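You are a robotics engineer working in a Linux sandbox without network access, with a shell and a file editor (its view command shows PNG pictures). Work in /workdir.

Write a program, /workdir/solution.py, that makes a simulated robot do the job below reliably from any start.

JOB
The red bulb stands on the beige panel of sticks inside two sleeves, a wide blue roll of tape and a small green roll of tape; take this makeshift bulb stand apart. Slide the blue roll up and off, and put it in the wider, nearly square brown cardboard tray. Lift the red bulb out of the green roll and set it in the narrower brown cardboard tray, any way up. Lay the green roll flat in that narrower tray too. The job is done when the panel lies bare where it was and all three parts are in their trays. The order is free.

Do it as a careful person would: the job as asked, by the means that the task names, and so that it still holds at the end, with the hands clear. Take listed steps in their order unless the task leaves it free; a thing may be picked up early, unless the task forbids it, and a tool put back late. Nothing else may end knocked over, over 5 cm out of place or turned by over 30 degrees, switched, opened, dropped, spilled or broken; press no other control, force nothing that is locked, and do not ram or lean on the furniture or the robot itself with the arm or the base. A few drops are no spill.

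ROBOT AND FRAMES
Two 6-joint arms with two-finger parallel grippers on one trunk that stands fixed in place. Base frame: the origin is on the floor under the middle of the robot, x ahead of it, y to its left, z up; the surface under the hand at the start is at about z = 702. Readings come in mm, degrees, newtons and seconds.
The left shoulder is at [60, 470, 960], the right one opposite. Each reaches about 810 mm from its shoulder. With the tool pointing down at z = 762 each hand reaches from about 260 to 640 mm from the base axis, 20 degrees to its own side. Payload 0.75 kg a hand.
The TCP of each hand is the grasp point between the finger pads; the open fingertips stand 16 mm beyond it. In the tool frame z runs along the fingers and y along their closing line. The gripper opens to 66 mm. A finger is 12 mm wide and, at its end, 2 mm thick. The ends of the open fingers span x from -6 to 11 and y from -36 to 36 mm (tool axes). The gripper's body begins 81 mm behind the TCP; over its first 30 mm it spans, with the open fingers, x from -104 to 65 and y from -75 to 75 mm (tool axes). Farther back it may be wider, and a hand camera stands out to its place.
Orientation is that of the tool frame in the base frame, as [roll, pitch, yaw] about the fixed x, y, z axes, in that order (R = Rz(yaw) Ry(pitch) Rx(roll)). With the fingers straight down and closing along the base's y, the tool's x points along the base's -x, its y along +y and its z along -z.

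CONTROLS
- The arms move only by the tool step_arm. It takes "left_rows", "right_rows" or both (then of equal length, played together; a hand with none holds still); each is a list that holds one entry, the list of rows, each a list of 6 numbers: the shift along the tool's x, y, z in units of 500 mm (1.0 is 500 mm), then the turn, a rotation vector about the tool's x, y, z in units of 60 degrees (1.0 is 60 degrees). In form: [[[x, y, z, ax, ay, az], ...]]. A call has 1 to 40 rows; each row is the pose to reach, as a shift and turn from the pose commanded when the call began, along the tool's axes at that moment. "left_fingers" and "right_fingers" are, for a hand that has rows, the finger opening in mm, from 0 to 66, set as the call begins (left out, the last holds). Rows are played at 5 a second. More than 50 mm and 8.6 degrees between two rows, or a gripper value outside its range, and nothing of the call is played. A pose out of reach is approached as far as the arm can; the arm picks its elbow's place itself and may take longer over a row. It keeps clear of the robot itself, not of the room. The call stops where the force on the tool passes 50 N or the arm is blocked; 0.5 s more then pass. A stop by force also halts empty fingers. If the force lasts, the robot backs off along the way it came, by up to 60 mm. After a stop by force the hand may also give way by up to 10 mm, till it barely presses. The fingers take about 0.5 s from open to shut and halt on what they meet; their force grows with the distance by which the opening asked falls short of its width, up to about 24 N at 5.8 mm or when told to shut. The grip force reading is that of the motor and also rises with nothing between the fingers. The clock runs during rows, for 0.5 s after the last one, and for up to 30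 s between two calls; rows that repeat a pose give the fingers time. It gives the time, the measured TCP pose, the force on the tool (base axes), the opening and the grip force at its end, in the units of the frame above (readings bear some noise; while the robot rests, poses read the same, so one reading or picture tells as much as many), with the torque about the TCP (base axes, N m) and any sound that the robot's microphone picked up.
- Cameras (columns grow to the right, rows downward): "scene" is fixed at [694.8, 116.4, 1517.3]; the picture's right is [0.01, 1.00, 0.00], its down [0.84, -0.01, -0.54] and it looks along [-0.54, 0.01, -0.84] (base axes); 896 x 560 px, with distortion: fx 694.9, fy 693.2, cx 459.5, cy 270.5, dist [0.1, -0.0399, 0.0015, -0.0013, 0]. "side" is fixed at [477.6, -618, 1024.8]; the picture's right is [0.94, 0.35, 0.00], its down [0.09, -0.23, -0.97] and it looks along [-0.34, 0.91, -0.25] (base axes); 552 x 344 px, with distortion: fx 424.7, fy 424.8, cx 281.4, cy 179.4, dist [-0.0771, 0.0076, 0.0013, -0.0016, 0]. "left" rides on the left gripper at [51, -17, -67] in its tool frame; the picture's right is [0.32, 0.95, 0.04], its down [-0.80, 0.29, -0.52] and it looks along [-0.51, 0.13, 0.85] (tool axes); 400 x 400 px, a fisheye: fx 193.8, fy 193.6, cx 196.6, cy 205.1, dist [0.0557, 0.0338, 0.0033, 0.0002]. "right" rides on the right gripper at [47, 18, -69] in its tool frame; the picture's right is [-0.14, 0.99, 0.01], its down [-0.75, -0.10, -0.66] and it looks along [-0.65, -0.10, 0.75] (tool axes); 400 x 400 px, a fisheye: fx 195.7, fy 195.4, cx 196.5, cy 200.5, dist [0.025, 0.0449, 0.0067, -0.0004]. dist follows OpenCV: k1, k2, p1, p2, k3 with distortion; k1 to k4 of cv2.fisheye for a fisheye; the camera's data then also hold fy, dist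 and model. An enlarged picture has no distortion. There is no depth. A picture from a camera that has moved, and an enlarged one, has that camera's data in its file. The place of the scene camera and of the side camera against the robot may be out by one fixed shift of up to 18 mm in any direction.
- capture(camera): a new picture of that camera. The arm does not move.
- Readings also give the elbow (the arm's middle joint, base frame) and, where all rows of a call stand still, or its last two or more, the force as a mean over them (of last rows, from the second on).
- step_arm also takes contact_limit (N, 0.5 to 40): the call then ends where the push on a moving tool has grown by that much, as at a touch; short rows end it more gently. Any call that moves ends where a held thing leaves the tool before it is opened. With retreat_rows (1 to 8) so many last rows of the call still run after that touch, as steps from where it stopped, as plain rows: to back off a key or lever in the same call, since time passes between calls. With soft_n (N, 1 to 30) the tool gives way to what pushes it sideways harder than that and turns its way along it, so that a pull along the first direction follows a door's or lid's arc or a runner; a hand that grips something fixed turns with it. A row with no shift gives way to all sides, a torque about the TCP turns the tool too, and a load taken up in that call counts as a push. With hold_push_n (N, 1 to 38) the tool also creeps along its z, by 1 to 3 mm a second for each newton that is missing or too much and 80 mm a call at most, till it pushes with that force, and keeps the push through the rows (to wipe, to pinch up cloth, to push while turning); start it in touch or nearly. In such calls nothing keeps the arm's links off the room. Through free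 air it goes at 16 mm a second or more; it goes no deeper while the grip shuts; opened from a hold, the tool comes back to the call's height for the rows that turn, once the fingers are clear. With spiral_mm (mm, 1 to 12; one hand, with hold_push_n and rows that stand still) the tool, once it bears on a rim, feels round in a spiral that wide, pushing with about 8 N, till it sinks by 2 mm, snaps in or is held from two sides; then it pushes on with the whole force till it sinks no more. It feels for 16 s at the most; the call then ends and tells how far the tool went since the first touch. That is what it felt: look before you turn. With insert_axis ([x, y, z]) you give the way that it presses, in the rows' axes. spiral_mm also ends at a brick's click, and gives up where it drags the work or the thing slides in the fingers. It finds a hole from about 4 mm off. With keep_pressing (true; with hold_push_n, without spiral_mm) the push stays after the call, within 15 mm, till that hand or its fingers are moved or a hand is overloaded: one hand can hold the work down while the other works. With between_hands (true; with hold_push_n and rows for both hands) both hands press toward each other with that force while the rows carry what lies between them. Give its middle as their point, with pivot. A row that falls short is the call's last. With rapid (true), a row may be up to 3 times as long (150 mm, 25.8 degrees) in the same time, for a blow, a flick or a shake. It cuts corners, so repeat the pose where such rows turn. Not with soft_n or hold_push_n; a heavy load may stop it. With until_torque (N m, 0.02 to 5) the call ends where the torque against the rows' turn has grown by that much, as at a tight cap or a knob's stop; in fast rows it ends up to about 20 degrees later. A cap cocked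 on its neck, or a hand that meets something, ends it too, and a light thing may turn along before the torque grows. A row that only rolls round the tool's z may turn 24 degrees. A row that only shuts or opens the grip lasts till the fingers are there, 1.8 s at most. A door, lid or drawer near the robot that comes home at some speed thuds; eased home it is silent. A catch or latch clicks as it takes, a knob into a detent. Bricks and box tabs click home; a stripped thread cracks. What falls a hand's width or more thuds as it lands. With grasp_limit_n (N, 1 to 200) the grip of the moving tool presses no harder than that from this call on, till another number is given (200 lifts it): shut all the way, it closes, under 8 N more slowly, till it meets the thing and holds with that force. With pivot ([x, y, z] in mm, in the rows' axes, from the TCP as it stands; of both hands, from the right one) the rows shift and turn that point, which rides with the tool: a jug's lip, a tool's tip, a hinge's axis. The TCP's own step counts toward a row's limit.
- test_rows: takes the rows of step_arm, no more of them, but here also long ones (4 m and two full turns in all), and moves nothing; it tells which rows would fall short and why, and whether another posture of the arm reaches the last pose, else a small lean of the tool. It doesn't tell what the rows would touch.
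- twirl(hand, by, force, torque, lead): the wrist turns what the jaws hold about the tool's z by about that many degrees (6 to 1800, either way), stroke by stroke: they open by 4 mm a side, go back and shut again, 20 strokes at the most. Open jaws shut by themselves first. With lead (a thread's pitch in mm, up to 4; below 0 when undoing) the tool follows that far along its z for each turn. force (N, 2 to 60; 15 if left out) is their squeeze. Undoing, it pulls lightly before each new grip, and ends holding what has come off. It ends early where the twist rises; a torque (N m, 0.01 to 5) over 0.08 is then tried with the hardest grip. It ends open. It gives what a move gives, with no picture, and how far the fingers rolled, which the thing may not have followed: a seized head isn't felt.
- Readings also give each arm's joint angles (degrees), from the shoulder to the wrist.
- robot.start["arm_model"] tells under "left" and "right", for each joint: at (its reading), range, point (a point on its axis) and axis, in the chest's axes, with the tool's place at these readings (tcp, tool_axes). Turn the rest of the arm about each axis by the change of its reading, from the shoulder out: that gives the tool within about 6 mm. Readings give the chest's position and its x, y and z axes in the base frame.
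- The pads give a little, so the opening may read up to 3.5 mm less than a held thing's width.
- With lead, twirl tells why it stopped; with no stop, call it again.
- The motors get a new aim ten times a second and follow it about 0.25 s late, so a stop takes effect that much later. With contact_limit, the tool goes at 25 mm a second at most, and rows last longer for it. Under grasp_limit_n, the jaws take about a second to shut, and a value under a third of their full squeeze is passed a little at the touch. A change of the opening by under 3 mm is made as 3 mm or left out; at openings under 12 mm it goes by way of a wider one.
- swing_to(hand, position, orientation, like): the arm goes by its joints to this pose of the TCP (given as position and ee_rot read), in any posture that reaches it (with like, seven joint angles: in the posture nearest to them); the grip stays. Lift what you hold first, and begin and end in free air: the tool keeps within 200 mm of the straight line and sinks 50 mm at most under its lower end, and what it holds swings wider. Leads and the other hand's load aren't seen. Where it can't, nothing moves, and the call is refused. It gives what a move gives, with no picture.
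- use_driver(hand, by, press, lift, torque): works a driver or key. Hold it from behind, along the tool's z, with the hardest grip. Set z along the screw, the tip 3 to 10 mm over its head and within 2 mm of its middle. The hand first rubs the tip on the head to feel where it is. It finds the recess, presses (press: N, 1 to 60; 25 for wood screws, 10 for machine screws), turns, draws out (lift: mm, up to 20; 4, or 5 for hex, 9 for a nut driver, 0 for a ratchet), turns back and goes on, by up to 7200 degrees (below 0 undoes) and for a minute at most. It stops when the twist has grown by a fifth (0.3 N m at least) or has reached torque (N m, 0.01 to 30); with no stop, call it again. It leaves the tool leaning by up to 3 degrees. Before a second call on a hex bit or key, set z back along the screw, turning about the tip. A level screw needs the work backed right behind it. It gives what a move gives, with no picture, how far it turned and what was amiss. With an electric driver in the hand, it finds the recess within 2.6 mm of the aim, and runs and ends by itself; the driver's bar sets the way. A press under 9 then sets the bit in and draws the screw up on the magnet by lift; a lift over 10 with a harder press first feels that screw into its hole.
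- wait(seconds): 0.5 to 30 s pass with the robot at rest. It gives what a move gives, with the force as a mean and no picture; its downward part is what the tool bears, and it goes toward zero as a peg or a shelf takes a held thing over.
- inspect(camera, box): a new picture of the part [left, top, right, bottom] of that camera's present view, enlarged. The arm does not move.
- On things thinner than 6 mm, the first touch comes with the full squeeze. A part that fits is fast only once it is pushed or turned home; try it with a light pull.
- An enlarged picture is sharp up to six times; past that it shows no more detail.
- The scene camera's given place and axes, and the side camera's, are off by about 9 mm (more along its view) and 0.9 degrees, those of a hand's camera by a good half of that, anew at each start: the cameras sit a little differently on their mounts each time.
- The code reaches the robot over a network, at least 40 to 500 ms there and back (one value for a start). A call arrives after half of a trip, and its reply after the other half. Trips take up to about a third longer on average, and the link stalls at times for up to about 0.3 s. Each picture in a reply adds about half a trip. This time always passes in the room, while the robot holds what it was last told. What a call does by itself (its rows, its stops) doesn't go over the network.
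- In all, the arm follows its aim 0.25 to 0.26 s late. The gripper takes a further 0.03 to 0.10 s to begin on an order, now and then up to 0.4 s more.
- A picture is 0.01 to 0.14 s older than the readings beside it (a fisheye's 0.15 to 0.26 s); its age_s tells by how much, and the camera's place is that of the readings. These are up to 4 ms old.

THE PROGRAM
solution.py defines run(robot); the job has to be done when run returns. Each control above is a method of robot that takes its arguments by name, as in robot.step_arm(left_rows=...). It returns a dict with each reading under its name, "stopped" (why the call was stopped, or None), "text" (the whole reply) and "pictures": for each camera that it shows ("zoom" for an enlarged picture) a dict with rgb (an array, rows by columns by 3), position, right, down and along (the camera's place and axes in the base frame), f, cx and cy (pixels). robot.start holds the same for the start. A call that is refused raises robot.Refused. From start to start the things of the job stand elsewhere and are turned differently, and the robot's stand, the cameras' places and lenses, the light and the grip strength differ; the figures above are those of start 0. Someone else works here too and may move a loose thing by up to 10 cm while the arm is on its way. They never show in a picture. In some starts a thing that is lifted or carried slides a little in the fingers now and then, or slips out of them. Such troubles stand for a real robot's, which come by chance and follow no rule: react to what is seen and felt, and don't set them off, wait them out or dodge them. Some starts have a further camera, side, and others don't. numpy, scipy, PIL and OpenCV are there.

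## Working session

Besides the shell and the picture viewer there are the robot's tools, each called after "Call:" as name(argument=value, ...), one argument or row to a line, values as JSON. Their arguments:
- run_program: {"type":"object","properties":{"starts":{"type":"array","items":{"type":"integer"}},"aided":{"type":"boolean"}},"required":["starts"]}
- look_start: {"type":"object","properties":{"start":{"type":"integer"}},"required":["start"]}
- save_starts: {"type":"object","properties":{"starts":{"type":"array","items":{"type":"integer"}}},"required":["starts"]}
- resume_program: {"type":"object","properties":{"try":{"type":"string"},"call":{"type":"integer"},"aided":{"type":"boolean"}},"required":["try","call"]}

Start 0 reads:
time_s: 0.0
left_position: [380.5, 315.1, 1050.1]
left_ee_rot: [179.8, -0.6, 179.9]
left_force: [-0.3, -0.4, -0.8]
left_ft_torque: [0.01, 0.0, -0.03]
left_finger_gap: 66.0
left_gripper_force: 0.0
left_joint angles: [25.7, -0.2, 0.0, 92.2, 0.1, 88.7, 25.6]
left_elbow: [113.0, 445.0, 1260.2]
right_position: [341.7, -91.6, 1006.7]
right_ee_rot: [-179.3, -0.6, -180.0]
right_force: [-0.3, -0.6, 0.5]
right_ft_torque: [-0.02, -0.02, -0.01]
right_finger_gap: 66.0
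right_gripper_force: 0.0
right_joint angles: [53.3, 23.7, 0.0, 67.2, 0.1, 90.1, 53.2]
right_elbow: [165.1, -330.1, 1210.7]
chest position: [-0.1, -0.1, 960.0]
chest axes: [[1.0, 0.0, 0.0], [0.0, 1.0, 0.0], [0.0, 0.0, 1.0]]
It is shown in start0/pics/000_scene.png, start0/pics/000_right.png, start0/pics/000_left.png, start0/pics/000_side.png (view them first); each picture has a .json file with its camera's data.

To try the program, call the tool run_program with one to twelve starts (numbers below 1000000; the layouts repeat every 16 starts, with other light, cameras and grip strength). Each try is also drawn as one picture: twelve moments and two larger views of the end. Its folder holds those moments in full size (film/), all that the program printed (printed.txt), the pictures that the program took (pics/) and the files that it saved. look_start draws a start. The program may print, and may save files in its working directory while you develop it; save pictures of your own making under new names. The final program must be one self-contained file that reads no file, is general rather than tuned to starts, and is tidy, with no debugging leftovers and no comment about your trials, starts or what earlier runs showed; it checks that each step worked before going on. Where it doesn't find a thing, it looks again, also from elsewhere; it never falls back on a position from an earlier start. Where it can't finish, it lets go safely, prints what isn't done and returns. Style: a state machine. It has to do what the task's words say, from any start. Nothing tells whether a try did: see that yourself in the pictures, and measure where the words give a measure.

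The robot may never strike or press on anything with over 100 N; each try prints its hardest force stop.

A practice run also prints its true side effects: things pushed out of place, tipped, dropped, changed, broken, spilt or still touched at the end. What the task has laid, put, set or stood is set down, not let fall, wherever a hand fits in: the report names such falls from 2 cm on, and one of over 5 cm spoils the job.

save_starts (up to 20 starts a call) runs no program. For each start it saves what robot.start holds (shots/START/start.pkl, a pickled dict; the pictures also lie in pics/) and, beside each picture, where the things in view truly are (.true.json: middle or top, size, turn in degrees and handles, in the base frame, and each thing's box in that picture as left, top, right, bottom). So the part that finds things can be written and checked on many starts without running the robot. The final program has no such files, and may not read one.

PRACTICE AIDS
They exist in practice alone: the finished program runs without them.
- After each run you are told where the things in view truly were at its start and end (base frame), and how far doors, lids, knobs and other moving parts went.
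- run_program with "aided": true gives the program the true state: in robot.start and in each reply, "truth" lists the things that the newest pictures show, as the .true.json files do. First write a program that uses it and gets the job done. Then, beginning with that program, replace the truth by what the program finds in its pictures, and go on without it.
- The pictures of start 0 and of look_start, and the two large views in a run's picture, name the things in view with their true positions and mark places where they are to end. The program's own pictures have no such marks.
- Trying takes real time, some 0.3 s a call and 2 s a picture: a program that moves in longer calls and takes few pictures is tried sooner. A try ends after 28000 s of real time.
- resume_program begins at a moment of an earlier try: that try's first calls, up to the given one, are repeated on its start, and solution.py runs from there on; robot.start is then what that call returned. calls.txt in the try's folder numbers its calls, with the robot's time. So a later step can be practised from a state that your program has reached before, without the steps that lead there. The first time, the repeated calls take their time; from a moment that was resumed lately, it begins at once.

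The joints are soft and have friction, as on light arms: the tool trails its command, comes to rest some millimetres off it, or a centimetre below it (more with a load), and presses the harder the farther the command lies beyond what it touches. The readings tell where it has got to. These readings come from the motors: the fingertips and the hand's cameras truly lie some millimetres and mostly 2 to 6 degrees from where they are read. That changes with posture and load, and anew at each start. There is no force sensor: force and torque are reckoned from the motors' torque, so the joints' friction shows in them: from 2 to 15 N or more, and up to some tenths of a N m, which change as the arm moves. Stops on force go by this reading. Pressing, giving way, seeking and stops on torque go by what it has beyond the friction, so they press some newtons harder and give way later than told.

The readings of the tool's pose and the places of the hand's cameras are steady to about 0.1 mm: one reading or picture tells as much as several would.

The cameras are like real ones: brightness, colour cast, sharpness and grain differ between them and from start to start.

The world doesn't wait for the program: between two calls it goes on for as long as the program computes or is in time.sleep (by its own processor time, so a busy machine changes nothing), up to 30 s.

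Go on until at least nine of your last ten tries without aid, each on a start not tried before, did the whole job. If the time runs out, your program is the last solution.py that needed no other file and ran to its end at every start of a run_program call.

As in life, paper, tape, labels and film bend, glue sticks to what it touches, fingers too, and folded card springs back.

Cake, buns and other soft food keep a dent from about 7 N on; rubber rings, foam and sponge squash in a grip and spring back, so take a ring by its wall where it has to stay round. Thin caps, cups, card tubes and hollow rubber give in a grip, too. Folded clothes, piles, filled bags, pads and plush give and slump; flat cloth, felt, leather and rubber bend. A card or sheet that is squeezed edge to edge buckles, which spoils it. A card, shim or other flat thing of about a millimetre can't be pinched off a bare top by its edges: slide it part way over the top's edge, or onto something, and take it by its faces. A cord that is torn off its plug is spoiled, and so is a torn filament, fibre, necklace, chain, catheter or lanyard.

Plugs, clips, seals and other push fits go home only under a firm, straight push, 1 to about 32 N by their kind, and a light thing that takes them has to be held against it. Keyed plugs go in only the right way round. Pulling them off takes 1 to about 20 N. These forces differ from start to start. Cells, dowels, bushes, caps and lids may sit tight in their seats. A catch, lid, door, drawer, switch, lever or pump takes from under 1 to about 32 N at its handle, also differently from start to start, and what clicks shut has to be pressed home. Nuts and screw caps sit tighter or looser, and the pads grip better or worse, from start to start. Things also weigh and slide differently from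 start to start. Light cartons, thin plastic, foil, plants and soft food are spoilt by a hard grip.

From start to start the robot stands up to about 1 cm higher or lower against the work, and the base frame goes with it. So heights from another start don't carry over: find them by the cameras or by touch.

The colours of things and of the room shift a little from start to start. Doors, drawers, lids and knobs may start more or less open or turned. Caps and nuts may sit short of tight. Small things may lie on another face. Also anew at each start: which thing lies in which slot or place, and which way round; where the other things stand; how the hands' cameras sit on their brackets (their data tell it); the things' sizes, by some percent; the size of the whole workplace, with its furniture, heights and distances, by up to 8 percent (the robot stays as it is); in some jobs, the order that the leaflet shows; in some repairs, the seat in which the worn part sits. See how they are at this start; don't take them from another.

```bash
cd /workdir; ls -laR . | head -50; cat start0/pics/*.json; nproc; free -g; python3 -c "import cv2, numpy, scipy; print(cv2.__version__, numpy.__version__, scipy.__version__)"
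```

```text
.:
total 16
drwxr-xr-x  4 agent agent 4096 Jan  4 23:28 .
drwxr-xr-x 22 root  root  4096 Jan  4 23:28 ..
drwxr-xr-x  2 agent agent 4096 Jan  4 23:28 pics
drwxr-xr-x  3 agent agent 4096 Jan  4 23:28 start0

./pics:
total 8
drwxr-xr-x 2 agent agent 4096 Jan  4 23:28 .
drwxr-xr-x 4 agent agent 4096 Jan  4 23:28 ..

./start0:
total 12
drwxr-xr-x 3 agent agent 4096 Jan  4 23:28 .
drwxr-xr-x 4 agent agent 4096 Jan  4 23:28 ..
drwxr-xr-x 2 agent agent 4096 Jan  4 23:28 pics

./start0/pics:
total 1548
drwxr-xr-x 2 agent agent   4096 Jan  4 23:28 .
drwxr-xr-x 3 agent agent   4096 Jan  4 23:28 ..
-rw-r--r-- 1 agent agent    272 Jan  1  1970 000_left.json
-rw-r--r-- 1 agent agent 251526 Jan  1  1970 000_left.png
-rw-r--r-- 1 agent agent    272 Jan  1  1970 000_right.json
-rw-r--r-- 1 agent agent 263014 Jan  1  1970 000_right.png
-rw-r--r-- 1 agent agent    271 Jan  1  1970 000_scene.json
-rw-r--r-- 1 agent agent 751397 Jan  1  1970 000_scene.png
-rw-r--r-- 1 agent agent    273 Jan  1  1970 000_side.json
-rw-r--r-- 1 agent agent 284835 Jan  1  1970 000_side.png
{"position": [330.5, 296.5, 1117.9], "right": [-0.3148, 0.9484, -0.0363], "down": [0.8076, 0.2879, 0.5147], "along": [0.4986, 0.1327, -0.8567], "f": 193.8, "cx": 196.6, "cy": 205.1, "fy": 193.6, "dist": [0.0557, 0.0338, 0.0033, 0.0002], "model": "fisheye", "age_s": 0.203}{"position": [296.0, -73.0, 1076.0], "right": [0.1426, 0.9895, -0.021], "down": [0.7553, -0.0951, 0.6483], "along": [0.6395, -0.1084, -0.7611], "f": 195.7, "cx": 196.5, "cy": 200.5, "fy": 195.4, "dist": [0.025, 0.0449, 0.0067, -0.0004], "model": "fisheye", "age_s": 0.161}{"position": [694.8, 116.4, 1517.3], "right": [0.0135, 0.9999, 0.0], "down": [0.8412, -0.0114, -0.5407], "along": [-0.5406, 0.0073, -0.8412], "f": 694.9, "cx": 459.5, "cy": 270.5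, "fy": 693.2, "dist": [0.1, -0.0399, 0.0015, -0.0013, 0], "model": "radial", "age_s": 0.028}{"position": [477.6, -618.0, 1024.8], "right": [0.937, 0.3494, 0.0], "down": [0.0866, -0.2324, -0.9688], "along": [-0.3385, 0.9077, -0.248], "f": 424.7, "cx": 281.4, "cy": 179.4, "fy": 424.8, "dist": [-0.0771, 0.0076, 0.0013, -0.0016, 0], "model": "radial", "age_s": 0.034}2
               total        used        free      shared  buff/cache   available
Mem:               3           0           3           0           0           3
Swap:              0           0           0
4.12.0 2.3.5 1.16.1
```

View /workdir/start0/pics/000_scene.png

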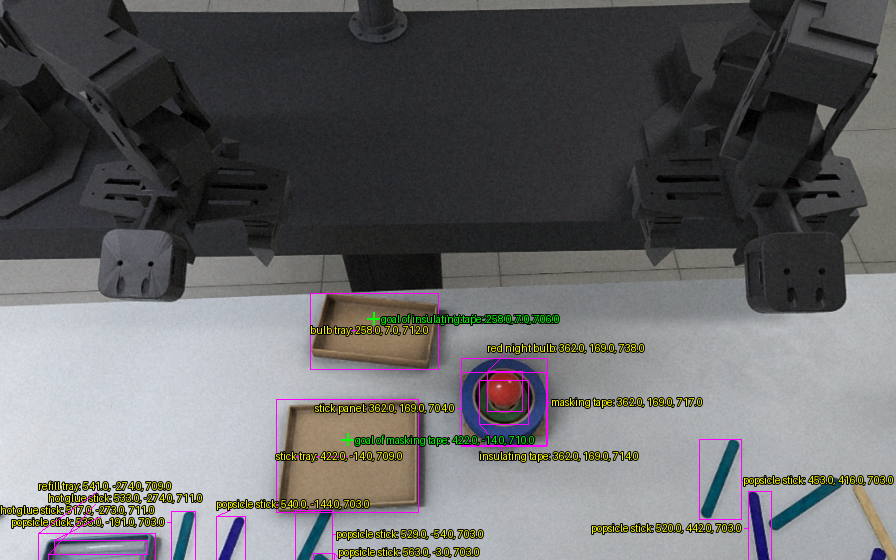

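View /workdir/start0/pics/000_right.png

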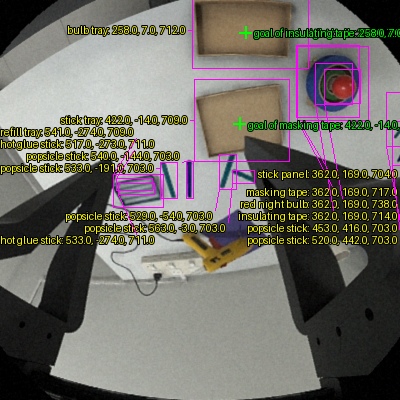

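View /workdir/start0/pics/000_left.png

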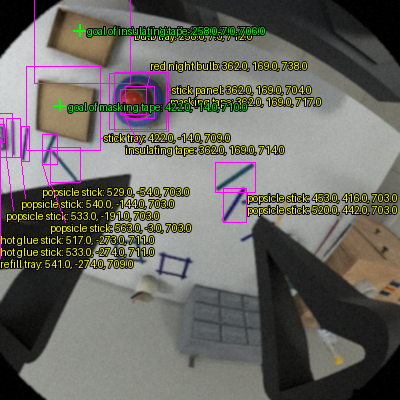

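View /workdir/start0/pics/000_side.png

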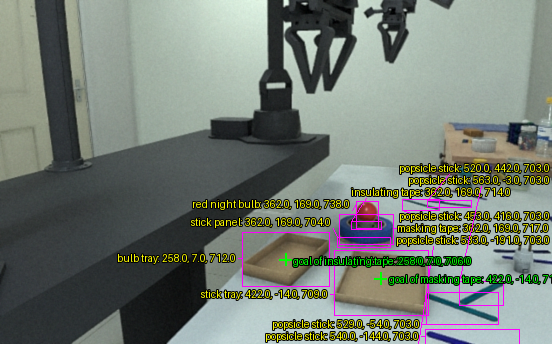

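Call:
save_starts(
  starts=[0,1,2,3,4,5,6,7,8,9,10,11,12,13,14,15],
)

```text
shots/0: start.pkl, pics/000_scene.true.json, pics/000_right.true.json, pics/000_left.true.json, pics/000_side.true.json
shots/1: start.pkl, pics/000_scene.true.json, pics/000_right.true.json, pics/000_left.true.json, pics/000_side.true.json
shots/2: start.pkl, pics/000_scene.true.json, pics/000_right.true.json, pics/000_left.true.json, pics/000_side.true.json
shots/3: start.pkl, pics/000_scene.true.json, pics/000_right.true.json, pics/000_left.true.json, pics/000_side.true.json
shots/4: start.pkl, pics/000_scene.true.json, pics/000_right.true.json, pics/000_left.true.json, pics/000_side.true.json
shots/5: start.pkl, pics/000_scene.true.json, pics/000_right.true.json, pics/000_left.true.json, pics/000_side.true.json
shots/6: start.pkl, pics/000_scene.true.json, pics/000_right.true.json, pics/000_left.true.json, pics/000_side.true.json
shots/7: start.pkl, pics/000_scene.true.json, pics/000_right.true.json, pics/000_left.true.json, pics/000_side.true.json
shots/8: start.pkl, pics/000_scene.true.json, pics/000_right.true.json, pics/000_left.true.json, pics/000_side.true.json
shots/9: start.pkl, pics/000_scene.true.json, pics/000_right.true.json, pics/000_left.true.json, pics/000_side.true.json
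shots/10: start.pkl, pics/000_scene.true.json, pics/000_right.true.json, pics/000_left.true.json, pics/000_side.true.json
shots/11: start.pkl, pics/000_scene.true.json, pics/000_right.true.json, pics/000_left.true.json, pics/000_side.true.json
shots/12: start.pkl, pics/000_scene.true.json, pics/000_right.true.json, pics/000_left.true.json, pics/000_side.true.json
shots/13: start.pkl, pics/000_scene.true.json, pics/000_right.true.json, pics/000_left.true.json, pics/000_side.true.json
shots/14: start.pkl, pics/000_scene.true.json, pics/000_right.true.json, pics/000_left.true.json, pics/000_side.true.json
shots/15: start.pkl, pics/000_scene.true.json, pics/000_right.true.json, pics/000_left.true.json, pics/000_side.true.json
```

```bash
cd /workdir; ls shots/0/pics; cat shots/0/pics/000_scene.true.json; echo; python3 -c "
import pickle
d=pickle.load(open('shots/0/start.pkl','rb'))
for k,v in d.items():
    if k=='pictures':
        for c,p in v.items():
            print(c,{a:(b if a!='rgb' else (b.shape,b.dtype)) for a,b in p.items()})
    else: print(k,':',v)
"
```

```text
000_left.json
000_left.png
000_left.true.json
000_right.json
000_right.png
000_right.true.json
000_scene.json
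000_scene.png
000_scene.true.json
000_side.json
000_side.png
000_side.true.json
{"time_s": 0.0, "things": [{"name": "masking tape", "centre": [362.0, 169.0, 717.0], "size": [103.0, 103.0, 23.0], "yaw": 69.0, "tilt": 0, "foot_top_z": [705.0, 728.0], "box": [461, 358, 547, 445]}, {"name": "stick tray", "centre": [422.0, -14.0, 709.0], "size": [157.0, 125.0, 13.0], "yaw": -89.0, "tilt": 1, "foot_top_z": [702.0, 717.0], "box": [276, 399, 418, 512]}, {"name": "red night bulb", "centre": [362.0, 169.0, 738.0], "size": [41.0, 41.0, 65.0], "yaw": -75.0, "tilt": 0, "foot_top_z": [705.0, 770.0], "box": [487, 371, 522, 411]}, {"name": "bulb tray", "top": [258.0, 7.0, 706.0], "size": [147.0, 82.0], "yaw": -98.0}, {"name": "insulating tape", "centre": [362.0, 169.0, 714.0], "size": [59.0, 59.0, 18.0], "yaw": 165.0, "tilt": 0, "foot_top_z": [705.0, 723.0], "box": [479, 380, 528, 424]}, {"name": "bulb tray", "centre": [258.0, 7.0, 712.0], "size": [152.0, 88.0, 20.0], "yaw": -98.0, "tilt": 0, "foot_top_z": [702.0, 722.0], "box": [310, 293, 438, 369]}, {"name": "popsicle stick", "centre": [529.0, -54.0, 703.0], "size": [104.0, 13.0, 2.0], "yaw": 157.0, "tilt": 0, "foot_top_z": [702.0, 704.0], "box": [295, 510, 332, 564]}, {"name": "popsicle stick", "centre": [540.0, -144.0, 703.0], "size": [104.0, 12.0, 2.0], "yaw": -13.0, "tilt": 0, "foot_top_z": [702.0, 704.0], "box": [216, 516, 245, 566]}, {"name": "popsicle stick", "centre": [453.0, 416.0, 703.0], "size": [104.0, 12.0, 2.0], "yaw": -32.0, "tilt": 0, "foot_top_z": [702.0, 704.0], "box": [699, 439, 741, 519]}, {"name": "popsicle stick", "centre": [533.0, -191.0, 703.0], "size": [104.0, 12.0, 2.0], "yaw": -2.0, "tilt": 0, "foot_top_z": [702.0, 704.0], "box": [171, 511, 195, 567]}, {"name": "stick panel", "centre": [362.0, 169.0, 704.0],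 "size": [98.0, 99.0, 4.0], "yaw": -89.0, "tilt": 0, "foot_top_z": [702.0, 705.0], "box": [461, 372, 546, 446]}, {"name": "popsicle stick", "centre": [563.0, -3.0, 703.0], "size": [104.0, 12.0, 2.0], "yaw": -126.0, "tilt": 0, "foot_top_z": [702.0, 704.0], "box": [313, 553, 334, 564]}, {"name": "hot glue stick", "centre": [517.0, -273.0, 711.0], "size": [92.0, 10.0, 10.0], "yaw": -90.0, "tilt": 15, "foot_top_z": [704.0, 717.0], "box": [54, 540, 147, 554]}, {"name": "popsicle stick", "centre": [520.0, 442.0, 703.0], "size": [104.0, 12.0, 2.0], "yaw": -6.0, "tilt": 0, "foot_top_z": [702.0, 704.0], "box": [748, 491, 771, 567]}, {"name": "hot glue stick", "centre": [533.0, -274.0, 711.0], "size": [92.0, 10.0, 10.0], "yaw": -88.0, "tilt": 15, "foot_top_z": [704.0, 717.0], "box": [48, 554, 143, 570]}, {"name": "refill tray", "centre": [541.0, -274.0, 709.0], "size": [109.0, 69.0, 15.0], "yaw": -89.0, "tilt": 0, "foot_top_z": [702.0, 717.0], "box": [38, 533, 155, 570]}]}
stopped : None
text : time_s: 0.0
left_position: [380.5, 315.1, 1050.1]
left_ee_rot: [179.8, -0.6, 179.9]
left_force: [-0.3, -0.4, -0.8]
left_ft_torque: [0.01, 0.0, -0.03]
left_finger_gap: 66.0
left_gripper_force: 0.0
left_joint angles: [25.7, -0.2, 0.0, 92.2, 0.1, 88.7, 25.6]
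left_elbow: [113.0, 445.0, 1260.2]
right_position: [341.7, -91.6, 1006.7]
right_ee_rot: [-179.3, -0.6, -180.0]
right_force: [-0.3, -0.6, 0.5]
right_ft_torque: [-0.02, -0.02, -0.01]
right_finger_gap: 66.0
right_gripper_force: 0.0
right_joint angles: [53.3, 23.7, 0.0, 67.2, 0.1, 90.1, 53.2]
right_elbow: [165.1, -330.1, 1210.7]
chest position: [-0.1, -0.1, 960.0]
chest axes: [[1.0, 0.0, 0.0], [0.0, 1.0, 0.0], [0.0, 0.0, 1.0]]
time_s : 0.0
left_position : [380.5, 315.1, 1050.1]
left_ee_rot : [179.8, -0.6, 179.9]
left_force : [-0.3, -0.4, -0.8]
left_ft_torque : [0.01, 0.0, -0.03]
left_finger_gap : 66.0
left_gripper_force : 0.0
left_joint angles : [25.7, -0.2, 0.0, 92.2, 0.1, 88.7, 25.6]
left_elbow : [113.0, 445.0, 1260.2]
right_position : [341.7, -91.6, 1006.7]
right_ee_rot : [-179.3, -0.6, -180.0]
right_force : [-0.3, -0.6, 0.5]
right_ft_torque : [-0.02, -0.02, -0.01]
right_finger_gap : 66.0
right_gripper_force : 0.0
right_joint angles : [53.3, 23.7, 0.0, 67.2, 0.1, 90.1, 53.2]
right_elbow : [165.1, -330.1, 1210.7]
chest position : [-0.1, -0.1, 960.0]
chest axes : [[1.0, 0.0, 0.0], [0.0, 1.0, 0.0], [0.0, 0.0, 1.0]]
scene {'position': array([ 694.8,  116.4, 1517.3]), 'right': array([0.0135, 0.9999, 0.    ]), 'down': array([ 0.8412, -0.0114, -0.5407]), 'along': array([-0.5406,  0.0073, -0.8412]), 'f': 694.9, 'cx': 459.5, 'cy': 270.5, 'fy': 693.2, 'dist': array([ 0.1   , -0.0399,  0.0015, -0.0013,  0.    ]), 'model': 'radial', 'age_s': 0.028, 'rgb': ((560, 896, 3), dtype('uint8'))}
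right {'position': array([ 296.,  -73., 1076.]), 'right': array([ 0.1426,  0.9895, -0.021 ]), 'down': array([ 0.7553, -0.0951,  0.6483]), 'along': array([ 0.6395, -0.1084, -0.7611]), 'f': 195.7, 'cx': 196.5, 'cy': 200.5, 'fy': 195.4, 'dist': array([ 0.025 ,  0.0449,  0.0067, -0.0004]), 'model': 'fisheye', 'age_s': 0.161, 'rgb': ((400, 400, 3), dtype('uint8'))}
left {'position': array([ 330.5,  296.5, 1117.9]), 'right': array([-0.3148,  0.9484, -0.0363]), 'down': array([0.8076, 0.2879, 0.5147]), 'along': array([ 0.4986,  0.1327, -0.8567]), 'f': 193.8, 'cx': 196.6, 'cy': 205.1, 'fy': 193.6, 'dist': array([0.0557, 0.0338, 0.0033, 0.0002]), 'model': 'fisheye', 'age_s': 0.203, 'rgb': ((400, 400, 3), dtype('uint8'))}
side {'position': array([ 477.6, -618. , 1024.8]), 'right': array([0.937 , 0.3494, 0.    ]), 'down': array([ 0.0866, -0.2324, -0.9688]), 'along': array([-0.3385,  0.9077, -0.248 ]), 'f': 424.7, 'cx': 281.4, 'cy': 179.4, 'fy': 424.8, 'dist': array([-0.0771,  0.0076,  0.0013, -0.0016,  0.    ]), 'model': 'radial', 'age_s': 0.034, 'rgb': ((344, 552, 3), dtype('uint8'))}
arm_model : {'left': {'at': [25.74, -0.16, 0.0, 92.16, 0.11, 88.68, 25.61], 'range': [[-175.0, 175.0], [-104.0, 70.0], [0.0, 0.0], [2.0, 178.0], [-175.0, 175.0], [-105.0, 126.0], [-175.0, 175.0]], 'point': [[60.0, 470.0, -48.1], [60.0, 470.0, 0.0], [60.0, 470.0, 0.0], [112.9, 444.5, 300.2], [292.9, 357.7, 293.2], [382.9, 314.3, 289.7], [381.8, 314.7, 185.0]], 'axis': [[0.0, 0.0, -1.0], [0.4342, 0.9008, 0.0], [0.0, 0.0, 0.0], [0.4342, 0.9008, 0.0], [-0.9003, 0.434, 0.0348], [0.4342, 0.9008, -0.0019], [0.0114, -0.0034, 0.9999]], 'slides': [False, False, False, False, False, False, False], 'tcp': [380.7, 315.0, 90.0], 'tool_axes': [[-0.9999, 0.0014, 0.0106], [0.0015, 1.0, 0.0034], [-0.0106, 0.0034, -0.9999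]]}, 'right': {'at': [53.3, 23.66, 0.0, 67.17, 0.11, 90.09, 53.21], 'range': [[-175.0, 175.0], [-104.0, 70.0], [0.0, 0.0], [2.0, 178.0], [-175.0, 175.0], [-105.0, 126.0], [-175.0, 175.0]], 'point': [[60.0, -470.0, -48.0], [60.0, -470.0, 0.0], [60.0, -470.0, 0.0], [164.5, -329.8, 250.9], [284.0, -169.4, 248.0], [343.8, -89.2, 246.6], [342.6, -90.5, 141.8]], 'axis': [[0.0, 0.0, 1.0], [-0.8018, 0.5976, 0.0], [0.0, 0.0, 0.0], [-0.8018, 0.5976, 0.0], [0.5975, 0.8017, -0.0144], [-0.8018, 0.5976, 0.0019], [-0.0111, -0.0117, -0.9999]], 'slides': [False, False, False, False, False, False, False], 'tcp': [341.7, -91.6, 46.8], 'tool_axes': [[-0.9999, -0.0008, 0.0103], [-0.0009, 0.9999, -0.0116], [-0.0103, -0.0117, -0.9999]]}}
```

```bash
cd /workdir; cat > tab.py <<'E'
import json,pickle,sys,glob,os
import numpy as np
for s in sorted(int(x) for x in os.listdir('shots')):
    d=pickle.load(open(f'shots/{s}/start.pkl','rb'))
    th={}
    for f in glob.glob(f'shots/{s}/pics/*.true.json'):
        for t in json.load(open(f))['things']:
            if 'centre' in t: th[t['name']]=t
    print('==',s,list(d['pictures']),'L',d['left_position'],'R',d['right_position'],'cam',d['pictures']['scene']['position'],d['pictures']['scene']['along'],d['pictures']['scene']['f'], d['chest position'], d['arm_model']['left']['point'][1])
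    for n in ['masking tape','insulating tape','red night bulb','stick panel','stick tray','bulb tray']:
        t=th.get(n)
        if t: print('   ',n,t['centre'],t['size'],t['yaw'],t['tilt'],t['foot_top_z'])
E
python3 tab.py
python3 -c "
import cv2,numpy as np
ims=[cv2.resize(cv2.imread(f'shots/{s}/pics/000_scene.png'),None,fx=.55,fy=.55,interpolation=cv2.INTER_AREA) for s in range(16)]
cv2.imwrite('pics/all_scene.png',np.vstack([np.hstack(ims[i:i+4]) for i in range(0,16,4)]))
"
```

```text
== 0 ['scene', 'right', 'left', 'side'] L [380.5, 315.1, 1050.1] R [341.7, -91.6, 1006.7] cam [ 694.8  116.4 1517.3] [-0.5406  0.0073 -0.8412] 694.9 [-0.1, -0.1, 960.0] [60.0, 470.0, 0.0]
    masking tape [362.0, 169.0, 717.0] [103.0, 103.0, 23.0] 69.0 0 [705.0, 728.0]
    insulating tape [362.0, 169.0, 714.0] [59.0, 59.0, 18.0] 165.0 0 [705.0, 723.0]
    red night bulb [362.0, 169.0, 738.0] [41.0, 41.0, 65.0] -75.0 0 [705.0, 770.0]
    stick panel [362.0, 169.0, 704.0] [98.0, 99.0, 4.0] -89.0 0 [702.0, 705.0]
    stick tray [422.0, -14.0, 709.0] [157.0, 125.0, 13.0] -89.0 1 [702.0, 717.0]
    bulb tray [258.0, 7.0, 712.0] [152.0, 88.0, 20.0] -98.0 0 [702.0, 722.0]
== 1 ['scene', 'right', 'left', 'side'] L [322.6, 147.3, 1014.6] R [369.4, -195.7, 973.3] cam [ -40.3 -400.2 1487.9] [ 0.4529  0.5041 -0.7354] 780.0 [0.2, 0.1, 960.0] [60.0, 470.0, 0.0]
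    masking tape [398.0, 100.0, 744.0] [108.0, 108.0, 24.0] 57.0 0 [732.0, 756.0]
    insulating tape [394.0, 106.0, 741.0] [59.0, 59.0, 18.0] 166.0 0 [732.0, 750.0]
    red night bulb [394.0, 106.0, 766.0] [43.0, 43.0, 68.0] 166.0 0 [732.0, 800.0]
    stick panel [394.0, 106.0, 730.0] [102.0, 104.0, 4.0] -86.0 0 [728.0, 732.0]
    stick tray [464.0, -84.0, 735.0] [165.0, 131.0, 14.0] -86.0 0 [728.0, 742.0]
    bulb tray [292.0, -146.0, 739.0] [160.0, 92.0, 21.0] -100.0 0 [728.0, 750.0]
== 2 ['scene', 'right', 'left', 'side'] L [304.7, 740.1, 1053.2] R [279.2, -80.0, 1063.6] cam [ 369.8 1073.4 1540.7] [ 0.0097 -0.8661 -0.4997] 745.1 [-0.1, -0.0, 960.1] [60.0, 470.0, 0.0]
    masking tape [524.0, 166.0, 819.0] [118.0, 118.0, 26.0] 122.0 0 [806.0, 832.0]
    insulating tape [524.0, 166.0, 815.0] [61.0, 61.0, 19.0] 55.0 0 [806.0, 825.0]
    red night bulb [524.0, 166.0, 843.0] [47.0, 47.0, 74.0] 137.0 0 [806.0, 880.0]
    stick panel [524.0, 166.0, 804.0] [122.0, 123.0, 4.0] -92.0 0 [802.0, 806.0]
    stick tray [579.0, -46.0, 811.0] [178.0, 142.0, 15.0] -92.0 1 [802.0, 820.0]
    bulb tray [401.0, -38.0, 814.0] [173.0, 100.0, 23.0] 117.0 0 [802.0, 825.0]
== 3 ['scene', 'right', 'left', 'side'] L [381.7, 171.1, 963.9] R [373.2, -187.9, 1022.0] cam [ 495.5 -586.5 1318.6] [-0.3389  0.6834 -0.6467] 675.8 [-0.1, 0.1, 960.1] [60.0, 470.0, 0.0]
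    masking tape [402.0, 83.0, 719.0] [103.0, 103.0, 23.0] 34.0 0 [707.0, 731.0]
    insulating tape [400.0, 78.0, 716.0] [54.0, 54.0, 17.0] 113.0 0 [707.0, 724.0]
    red night bulb [396.0, 81.0, 740.0] [41.0, 41.0, 65.0] -3.0 0 [707.0, 772.0]
    stick panel [400.0, 78.0, 706.0] [99.0, 100.0, 4.0] -95.0 0 [704.0, 708.0]
    stick tray [437.0, -111.0, 712.0] [157.0, 124.0, 13.0] -95.0 1 [704.0, 719.0]
    bulb tray [274.0, -151.0, 714.0] [152.0, 88.0, 20.0] -179.0 0 [704.0, 724.0]
== 4 ['scene', 'right', 'left', 'side'] L [338.1, 105.5, 1040.4] R [353.8, -224.2, 1079.5] cam [ 771.4  409.  1474.9] [-0.48   -0.583  -0.6556] 752.5 [0.1, 0.1, 960.0] [60.0, 470.0, 0.0]
    masking tape [494.0, 77.0, 827.0] [120.0, 120.0, 27.0] -91.0 0 [814.0, 841.0]
    insulating tape [494.0, 77.0, 824.0] [67.0, 67.0, 21.0] -90.0 0 [814.0, 834.0]
    red night bulb [494.0, 77.0, 852.0] [48.0, 48.0, 75.0] -76.0 0 [814.0, 889.0]
    stick panel [494.0, 77.0, 812.0] [128.0, 129.0, 4.0] -96.0 0 [810.0, 814.0]
    stick tray [534.0, -142.0, 817.0] [182.0, 144.0, 15.0] -96.0 0 [810.0, 825.0]
    bulb tray [349.0, -146.0, 822.0] [177.0, 102.0, 24.0] -111.0 0 [810.0, 834.0]
== 5 ['scene', 'right', 'left', 'side'] L [363.1, 206.7, 960.6] R [333.7, -117.8, 993.2] cam [ 817.8 -345.  1300.9] [-0.646   0.4479 -0.6182] 634.4 [0.0, -0.1, 959.9] [60.0, 470.0, 0.0]
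    masking tape [425.0, 162.0, 733.0] [106.0, 106.0, 24.0] 52.0 0 [721.0, 745.0]
    insulating tape [425.0, 162.0, 729.0] [55.0, 55.0, 17.0] -134.0 0 [721.0, 738.0]
    red night bulb [425.0, 162.0, 754.0] [42.0, 42.0, 67.0] -168.0 0 [721.0, 788.0]
    stick panel [425.0, 162.0, 719.0] [101.0, 102.0, 4.0] -89.0 0 [717.0, 721.0]
    stick tray [486.0, -27.0, 724.0] [162.0, 128.0, 13.0] -89.0 0 [718.0, 731.0]
    bulb tray [295.0, -78.0, 728.0] [157.0, 90.0, 21.0] -83.0 0 [718.0, 738.0]
== 6 ['scene', 'right', 'left', 'side'] L [331.2, 125.9, 987.5] R [338.2, -104.3, 1020.5] cam [ 938.  -615.7 1576.7] [-0.5541  0.5218 -0.6486] 745.1 [-0.2, -0.2, 960.1] [60.0, 470.0, 0.0]
    masking tape [423.0, 130.0, 742.0] [108.0, 108.0, 24.0] -94.0 0 [730.0, 754.0]
    insulating tape [423.0, 130.0, 740.0] [62.0, 62.0, 19.0] 158.0 0 [730.0, 749.0]
    red night bulb [423.0, 130.0, 764.0] [43.0, 43.0, 68.0] 124.0 0 [730.0, 798.0]
    stick panel [423.0, 130.0, 729.0] [105.0, 106.0, 4.0] -87.0 0 [727.0, 730.0]
    stick tray [492.0, -59.0, 734.0] [164.0, 130.0, 13.0] -87.0 1 [727.0, 742.0]
    bulb tray [315.0, -74.0, 737.0] [159.0, 91.0, 21.0] 72.0 0 [727.0, 748.0]
== 7 ['scene', 'right', 'left', 'side'] L [312.6, 167.4, 1085.3] R [327.5, -134.8, 1021.9] cam [ 778.7  699.8 1747.5] [-0.342  -0.6203 -0.7059] 760.0 [0.2, 0.1, 960.0] [60.0, 470.0, 0.0]
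    masking tape [472.0, 148.0, 810.0] [117.0, 117.0, 26.0] -174.0 0 [797.0, 823.0]
    insulating tape [477.0, 139.0, 806.0] [61.0, 61.0, 19.0] 16.0 0 [797.0, 815.0]
    red night bulb [477.0, 139.0, 834.0] [46.0, 46.0, 74.0] -163.0 0 [797.0, 870.0]
    stick panel [477.0, 139.0, 795.0] [122.0, 124.0, 4.0] -90.0 0 [793.0, 797.0]
    stick tray [539.0, -70.0, 800.0] [178.0, 141.0, 15.0] -90.0 0 [793.0, 808.0]
    bulb tray [355.0, -113.0, 804.0] [172.0, 99.0, 23.0] 101.0 0 [793.0, 816.0]
== 8 ['scene', 'right', 'left', 'side'] L [344.7, 81.2, 1030.3] R [364.9, -204.5, 1036.7] cam [ 749.2 -244.1 1543.6] [-0.4582  0.2652 -0.8484] 609.2 [-0.1, 0.1, 960.2] [60.0, 470.0, 0.0]
    masking tape [468.0, 57.0, 758.0] [109.0, 109.0, 24.0] -179.0 0 [746.0, 770.0]
    insulating tape [468.0, 57.0, 755.0] [59.0, 59.0, 18.0] 127.0 0 [746.0, 764.0]
    red night bulb [464.0, 57.0, 780.0] [43.0, 43.0, 69.0] 33.0 0 [746.0, 815.0]
    stick panel [468.0, 57.0, 744.0] [102.0, 104.0, 4.0] -93.0 0 [742.0, 746.0]
    stick tray [515.0, -140.0, 751.0] [165.0, 131.0, 14.0] -93.0 1 [743.0, 759.0]
    bulb tray [318.0, -66.0, 753.0] [160.0, 92.0, 21.0] 93.0 0 [743.0, 764.0]
== 9 ['scene', 'right', 'left', 'side'] L [359.0, 418.9, 1083.7] R [289.7, 3.5, 1007.7] cam [ 919.2 -426.4 1769.5] [-0.4736  0.4564 -0.7533] 760.0 [0.0, 0.0, 959.8] [60.0, 470.0, 0.0]
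    masking tape [429.0, 222.0, 798.0] [115.0, 115.0, 26.0] 142.0 0 [785.0, 811.0]
    insulating tape [429.0, 222.0, 795.0] [61.0, 61.0, 19.0] -19.0 0 [785.0, 804.0]
    red night bulb [426.0, 225.0, 822.0] [46.0, 46.0, 73.0] -8.0 1 [785.0, 858.0]
    stick panel [429.0, 222.0, 783.0] [108.0, 109.0, 4.0] -84.0 0 [781.0, 785.0]
    stick tray [513.0, 24.0, 790.0] [175.0, 139.0, 14.0] -84.0 1 [781.0, 798.0]
    bulb tray [296.0, 135.0, 792.0] [170.0, 98.0, 23.0] -83.0 0 [781.0, 804.0]
== 10 ['scene', 'right', 'left', 'side'] L [303.7, 183.0, 1091.6] R [279.3, -78.4, 1050.5] cam [ 584.3 -403.2 1537.4] [-0.3631  0.4904 -0.7923] 612.1 [0.1, 0.1, 960.0] [60.0, 470.0, 0.0]
    masking tape [437.0, 174.0, 797.0] [116.0, 116.0, 26.0] 131.0 0 [785.0, 810.0]
    insulating tape [437.0, 174.0, 794.0] [65.0, 65.0, 20.0] -13.0 0 [785.0, 804.0]
    red night bulb [440.0, 173.0, 821.0] [46.0, 46.0, 73.0] -81.0 0 [785.0, 857.0]
    stick panel [437.0, 174.0, 782.0] [111.0, 112.0, 4.0] -88.0 0 [780.0, 785.0]
    stick tray [506.0, -30.0, 788.0] [176.0, 140.0, 14.0] -88.0 0 [780.0, 795.0]
    bulb tray [332.0, -97.0, 792.0] [171.0, 98.0, 23.0] 57.0 0 [780.0, 803.0]
== 11 ['scene', 'right', 'left', 'side'] L [367.2, 201.0, 1022.3] R [326.2, -138.0, 995.0] cam [ 851.4 -549.6 1655.1] [-0.498   0.4973 -0.7104] 745.1 [0.1, -0.1, 960.1] [60.0, 470.0, 0.0]
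    masking tape [327.0, 144.0, 722.0] [103.0, 103.0, 23.0] -104.0 0 [710.0, 734.0]
    insulating tape [327.0, 144.0, 720.0] [61.0, 61.0, 19.0] -115.0 0 [710.0, 729.0]
    red night bulb [327.0, 144.0, 743.0] [41.0, 41.0, 65.0] -161.0 0 [710.0, 776.0]
    stick panel [327.0, 144.0, 709.0] [100.0, 102.0, 4.0] -51.0 0 [707.0, 711.0]
    stick tray [487.0, 36.0, 715.0] [157.0, 125.0, 13.0] -51.0 1 [707.0, 722.0]
    bulb tray [395.0, -104.0, 717.0] [152.0, 88.0, 20.0] -152.0 0 [707.0, 727.0]
== 12 ['scene', 'right', 'left', 'side'] L [375.4, 235.2, 1037.1] R [331.0, -124.6, 1022.0] cam [ 428.5 -561.6 1318.1] [-0.0758  0.7883 -0.6105] 692.2 [-0.1, -0.1, 960.0] [60.0, 470.0, 0.0]
    masking tape [527.0, 140.0, 707.0] [103.0, 103.0, 23.0] 71.0 0 [696.0, 719.0]
    insulating tape [527.0, 140.0, 704.0] [55.0, 55.0, 17.0] 117.0 0 [696.0, 712.0]
    red night bulb [527.0, 140.0, 728.0] [41.0, 41.0, 65.0] 148.0 0 [696.0, 761.0]
    stick panel [527.0, 140.0, 694.0] [98.0, 99.0, 4.0] -94.0 0 [692.0, 696.0]
    stick tray [570.0, -48.0, 700.0] [157.0, 125.0, 13.0] -94.0 1 [692.0, 708.0]
    bulb tray [400.0, -6.0, 702.0] [152.0, 88.0, 20.0] 107.0 0 [692.0, 713.0]
== 13 ['scene', 'right', 'left', 'side'] L [340.4, 98.6, 1029.7] R [328.3, -132.6, 1040.5] cam [ 955.5 -252.9 1372. ] [-0.6805  0.2751 -0.6791] 623.8 [-0.1, -0.2, 960.0] [60.0, 470.0, 0.0]
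    masking tape [544.0, 88.0, 752.0] [108.0, 108.0, 24.0] 19.0 0 [740.0, 764.0]
    insulating tape [539.0, 88.0, 749.0] [59.0, 59.0, 18.0] -123.0 0 [740.0, 758.0]
    red night bulb [539.0, 88.0, 774.0] [43.0, 43.0, 68.0] 69.0 0 [740.0, 808.0]
    stick panel [539.0, 88.0, 738.0] [103.0, 104.0, 4.0] -97.0 0 [736.0, 740.0]
    stick tray [574.0, -110.0, 743.0] [164.0, 130.0, 13.0] -97.0 0 [736.0, 750.0]
    bulb tray [395.0, -191.0, 747.0] [159.0, 92.0, 21.0] 95.0 0 [736.0, 757.0]
== 14 ['scene', 'right', 'left', 'side'] L [409.2, 274.9, 993.6] R [338.2, -105.1, 1010.0] cam [ -75.6  505.6 1366. ] [ 0.408  -0.6511 -0.6401] 767.6 [-0.1, -0.1, 959.9] [60.0, 470.0, 0.0]
    masking tape [383.0, 185.0, 726.0] [106.0, 106.0, 24.0] 76.0 0 [714.0, 737.0]
    insulating tape [383.0, 185.0, 723.0] [59.0, 59.0, 18.0] -34.0 0 [714.0, 732.0]
    red night bulb [381.0, 181.0, 747.0] [42.0, 42.0, 66.0] 93.0 0 [714.0, 780.0]
    stick panel [383.0, 185.0, 712.0] [98.0, 99.0, 4.0] -89.0 0 [710.0, 714.0]
    stick tray [443.0, -3.0, 718.0] [160.0, 127.0, 13.0] -89.0 1 [710.0, 725.0]
    bulb tray [309.0, -64.0, 721.0] [156.0, 90.0, 21.0] -94.0 0 [710.0, 731.0]
== 15 ['scene', 'right', 'left', 'side'] L [430.5, 365.8, 994.4] R [283.0, -62.2, 1062.4] cam [ 586.4 -296.9 1522.3] [-0.3915  0.3854 -0.8356] 628.6 [-0.2, -0.1, 960.0] [60.0, 470.0, 0.0]
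    masking tape [403.0, 187.0, 757.0] [109.0, 109.0, 24.0] 160.0 0 [745.0, 769.0]
    insulating tape [404.0, 194.0, 754.0] [57.0, 57.0, 18.0] 65.0 0 [745.0, 762.0]
    red night bulb [404.0, 194.0, 779.0] [43.0, 43.0, 69.0] -103.0 0 [745.0, 813.0]
    stick panel [404.0, 194.0, 743.0] [105.0, 106.0, 4.0] -86.0 0 [741.0, 745.0]
    stick tray [475.0, 4.0, 749.0] [166.0, 132.0, 14.0] -86.0 1 [741.0, 757.0]
    bulb tray [305.0, -55.0, 752.0] [161.0, 93.0, 21.0] 68.0 0 [741.0, 763.0]
```

View /workdir/pics/all_scene.png

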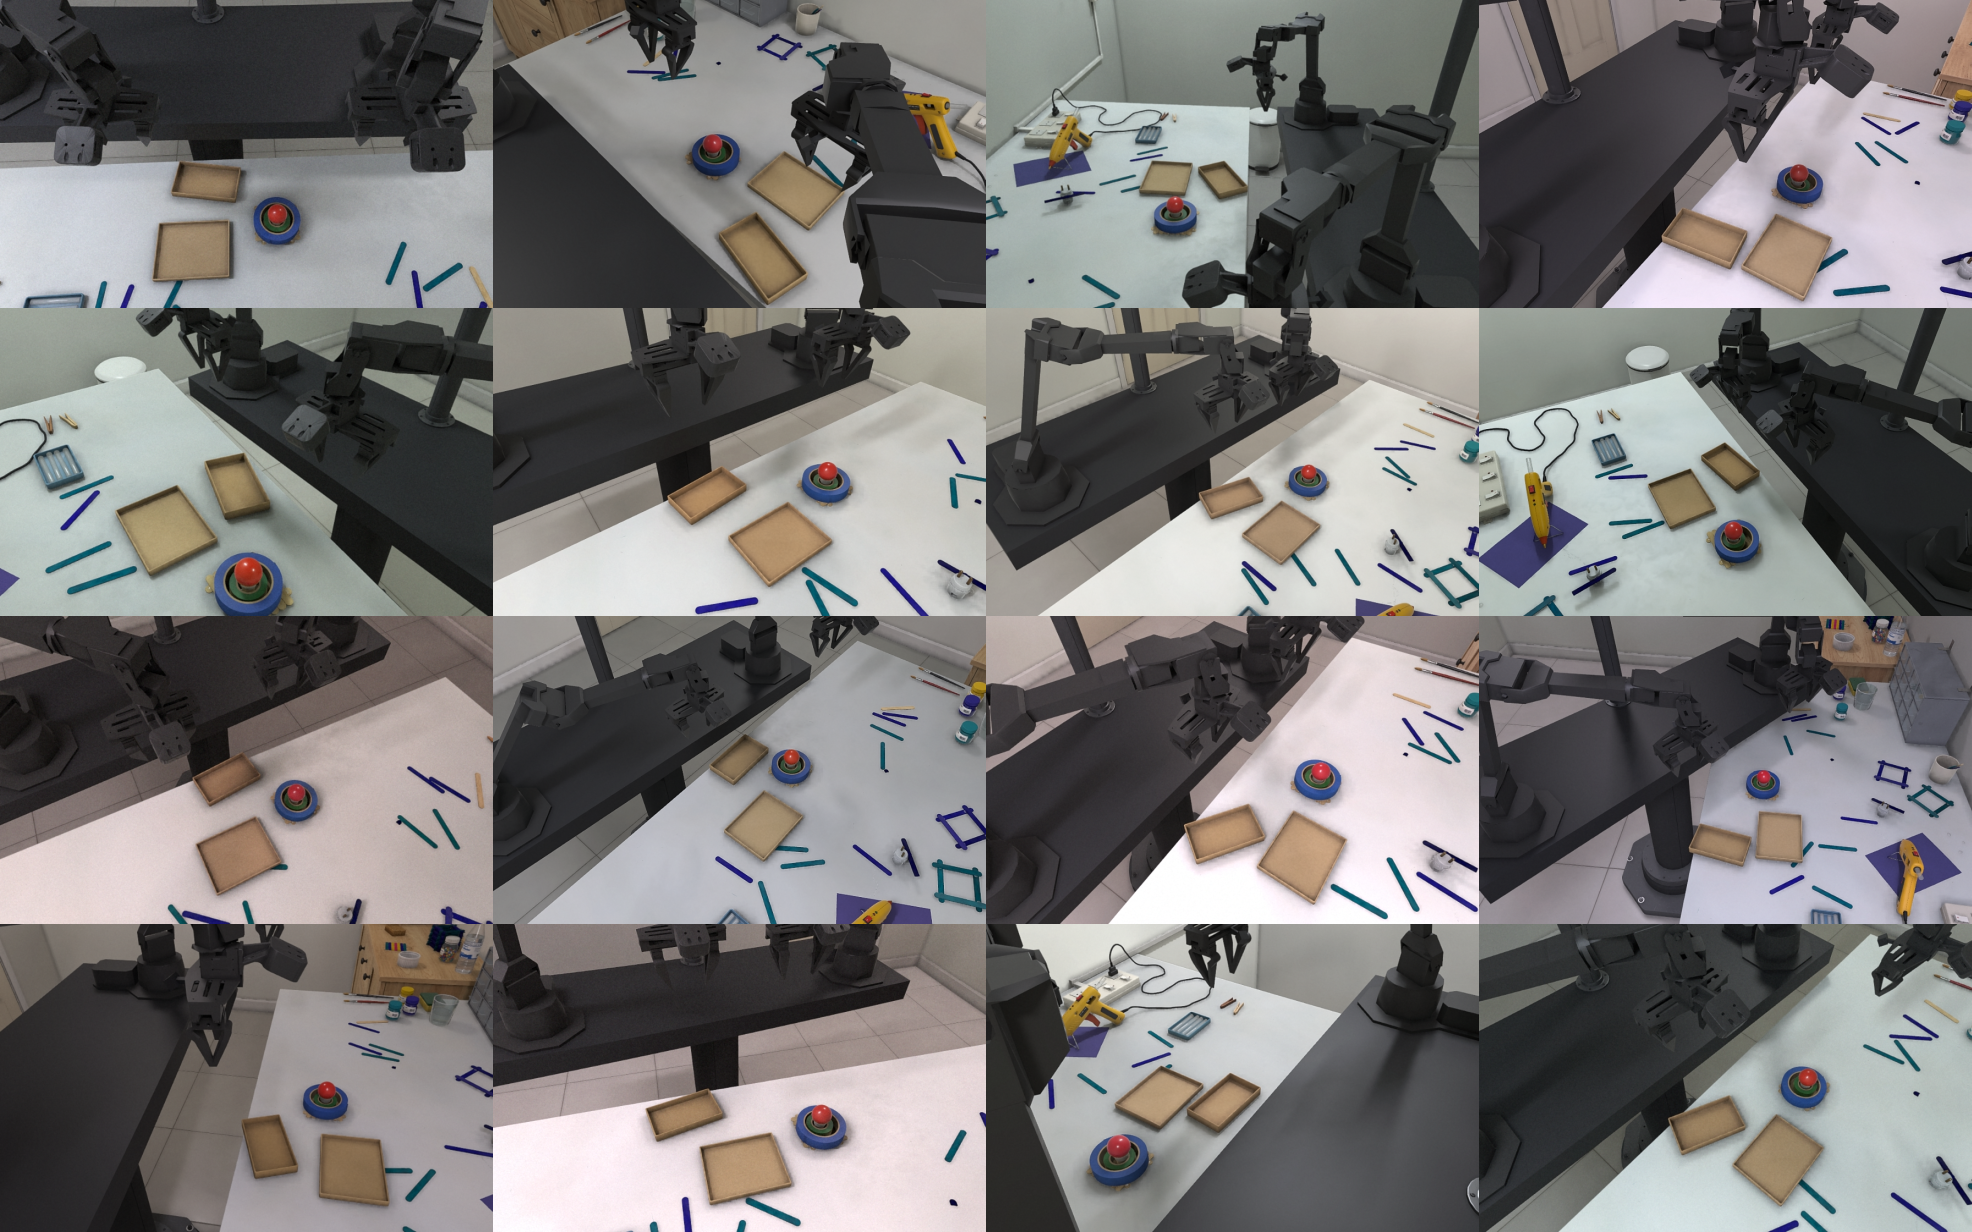

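```bash
cd /workdir; python3 -c "
import cv2,numpy as np
ims=[cv2.imread(f'shots/{s}/pics/000_left.png') for s in range(16)]
print([i.shape for i in ims])
cv2.imwrite('pics/all_left.png',np.vstack([np.hstack(ims[i:i+4]) for i in range(0,16,4)]))
ims=[cv2.resize(cv2.imread(f'shots/{s}/pics/000_side.png'),(480,300)) for s in range(16)]
cv2.imwrite('pics/all_side.png',np.vstack([np.hstack(ims[i:i+4]) for i in range(0,16,4)]))
"
cat > solution.py <<'E'
import numpy as np, pickle
def run(robot):
    r=robot.inspect(camera='scene',box=[430,330,580,470]); print(r['text']); print({k:v for k,v in r['pictures']['zoom'].items() if k!='rgb'}, r['pictures']['zoom']['rgb'].shape)
    r=robot.inspect(camera='side',box=[320,185,415,260]); print(r['text'])
    r=robot.inspect(camera='side',box=[280,0,430,110]); print(r['text'])
    r=robot.inspect(camera='left',box=[100,60,180,140]); print(r['text']); print({k:v for k,v in r['pictures']['zoom'].items() if k!='rgb'}, r['pictures']['zoom']['rgb'].shape)
    r=robot.step_arm(left_rows=[[[0,0,0.02,0,0,0]]*4],left_fingers=0); print(r['text']); print(list(r), list(r['pictures']))
    r=robot.capture(camera='left'); print(r['text']); print(list(r))
    print(r.get('truth'))
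    r=robot.test_rows(left_rows=[[[0,-1.0,0.6,0,0,0],[-0.4,-1.0,0.6,0,0,0]]]); print(r)
    r=robot.wait(seconds=0.5); print(r)
E
```

```text
[(400, 400, 3), (400, 400, 3), (400, 400, 3), (400, 400, 3), (400, 400, 3), (400, 400, 3), (400, 400, 3), (400, 400, 3), (400, 400, 3), (400, 400, 3), (400, 400, 3), (400, 400, 3), (400, 400, 3), (400, 400, 3), (400, 400, 3), (400, 400, 3)]
```

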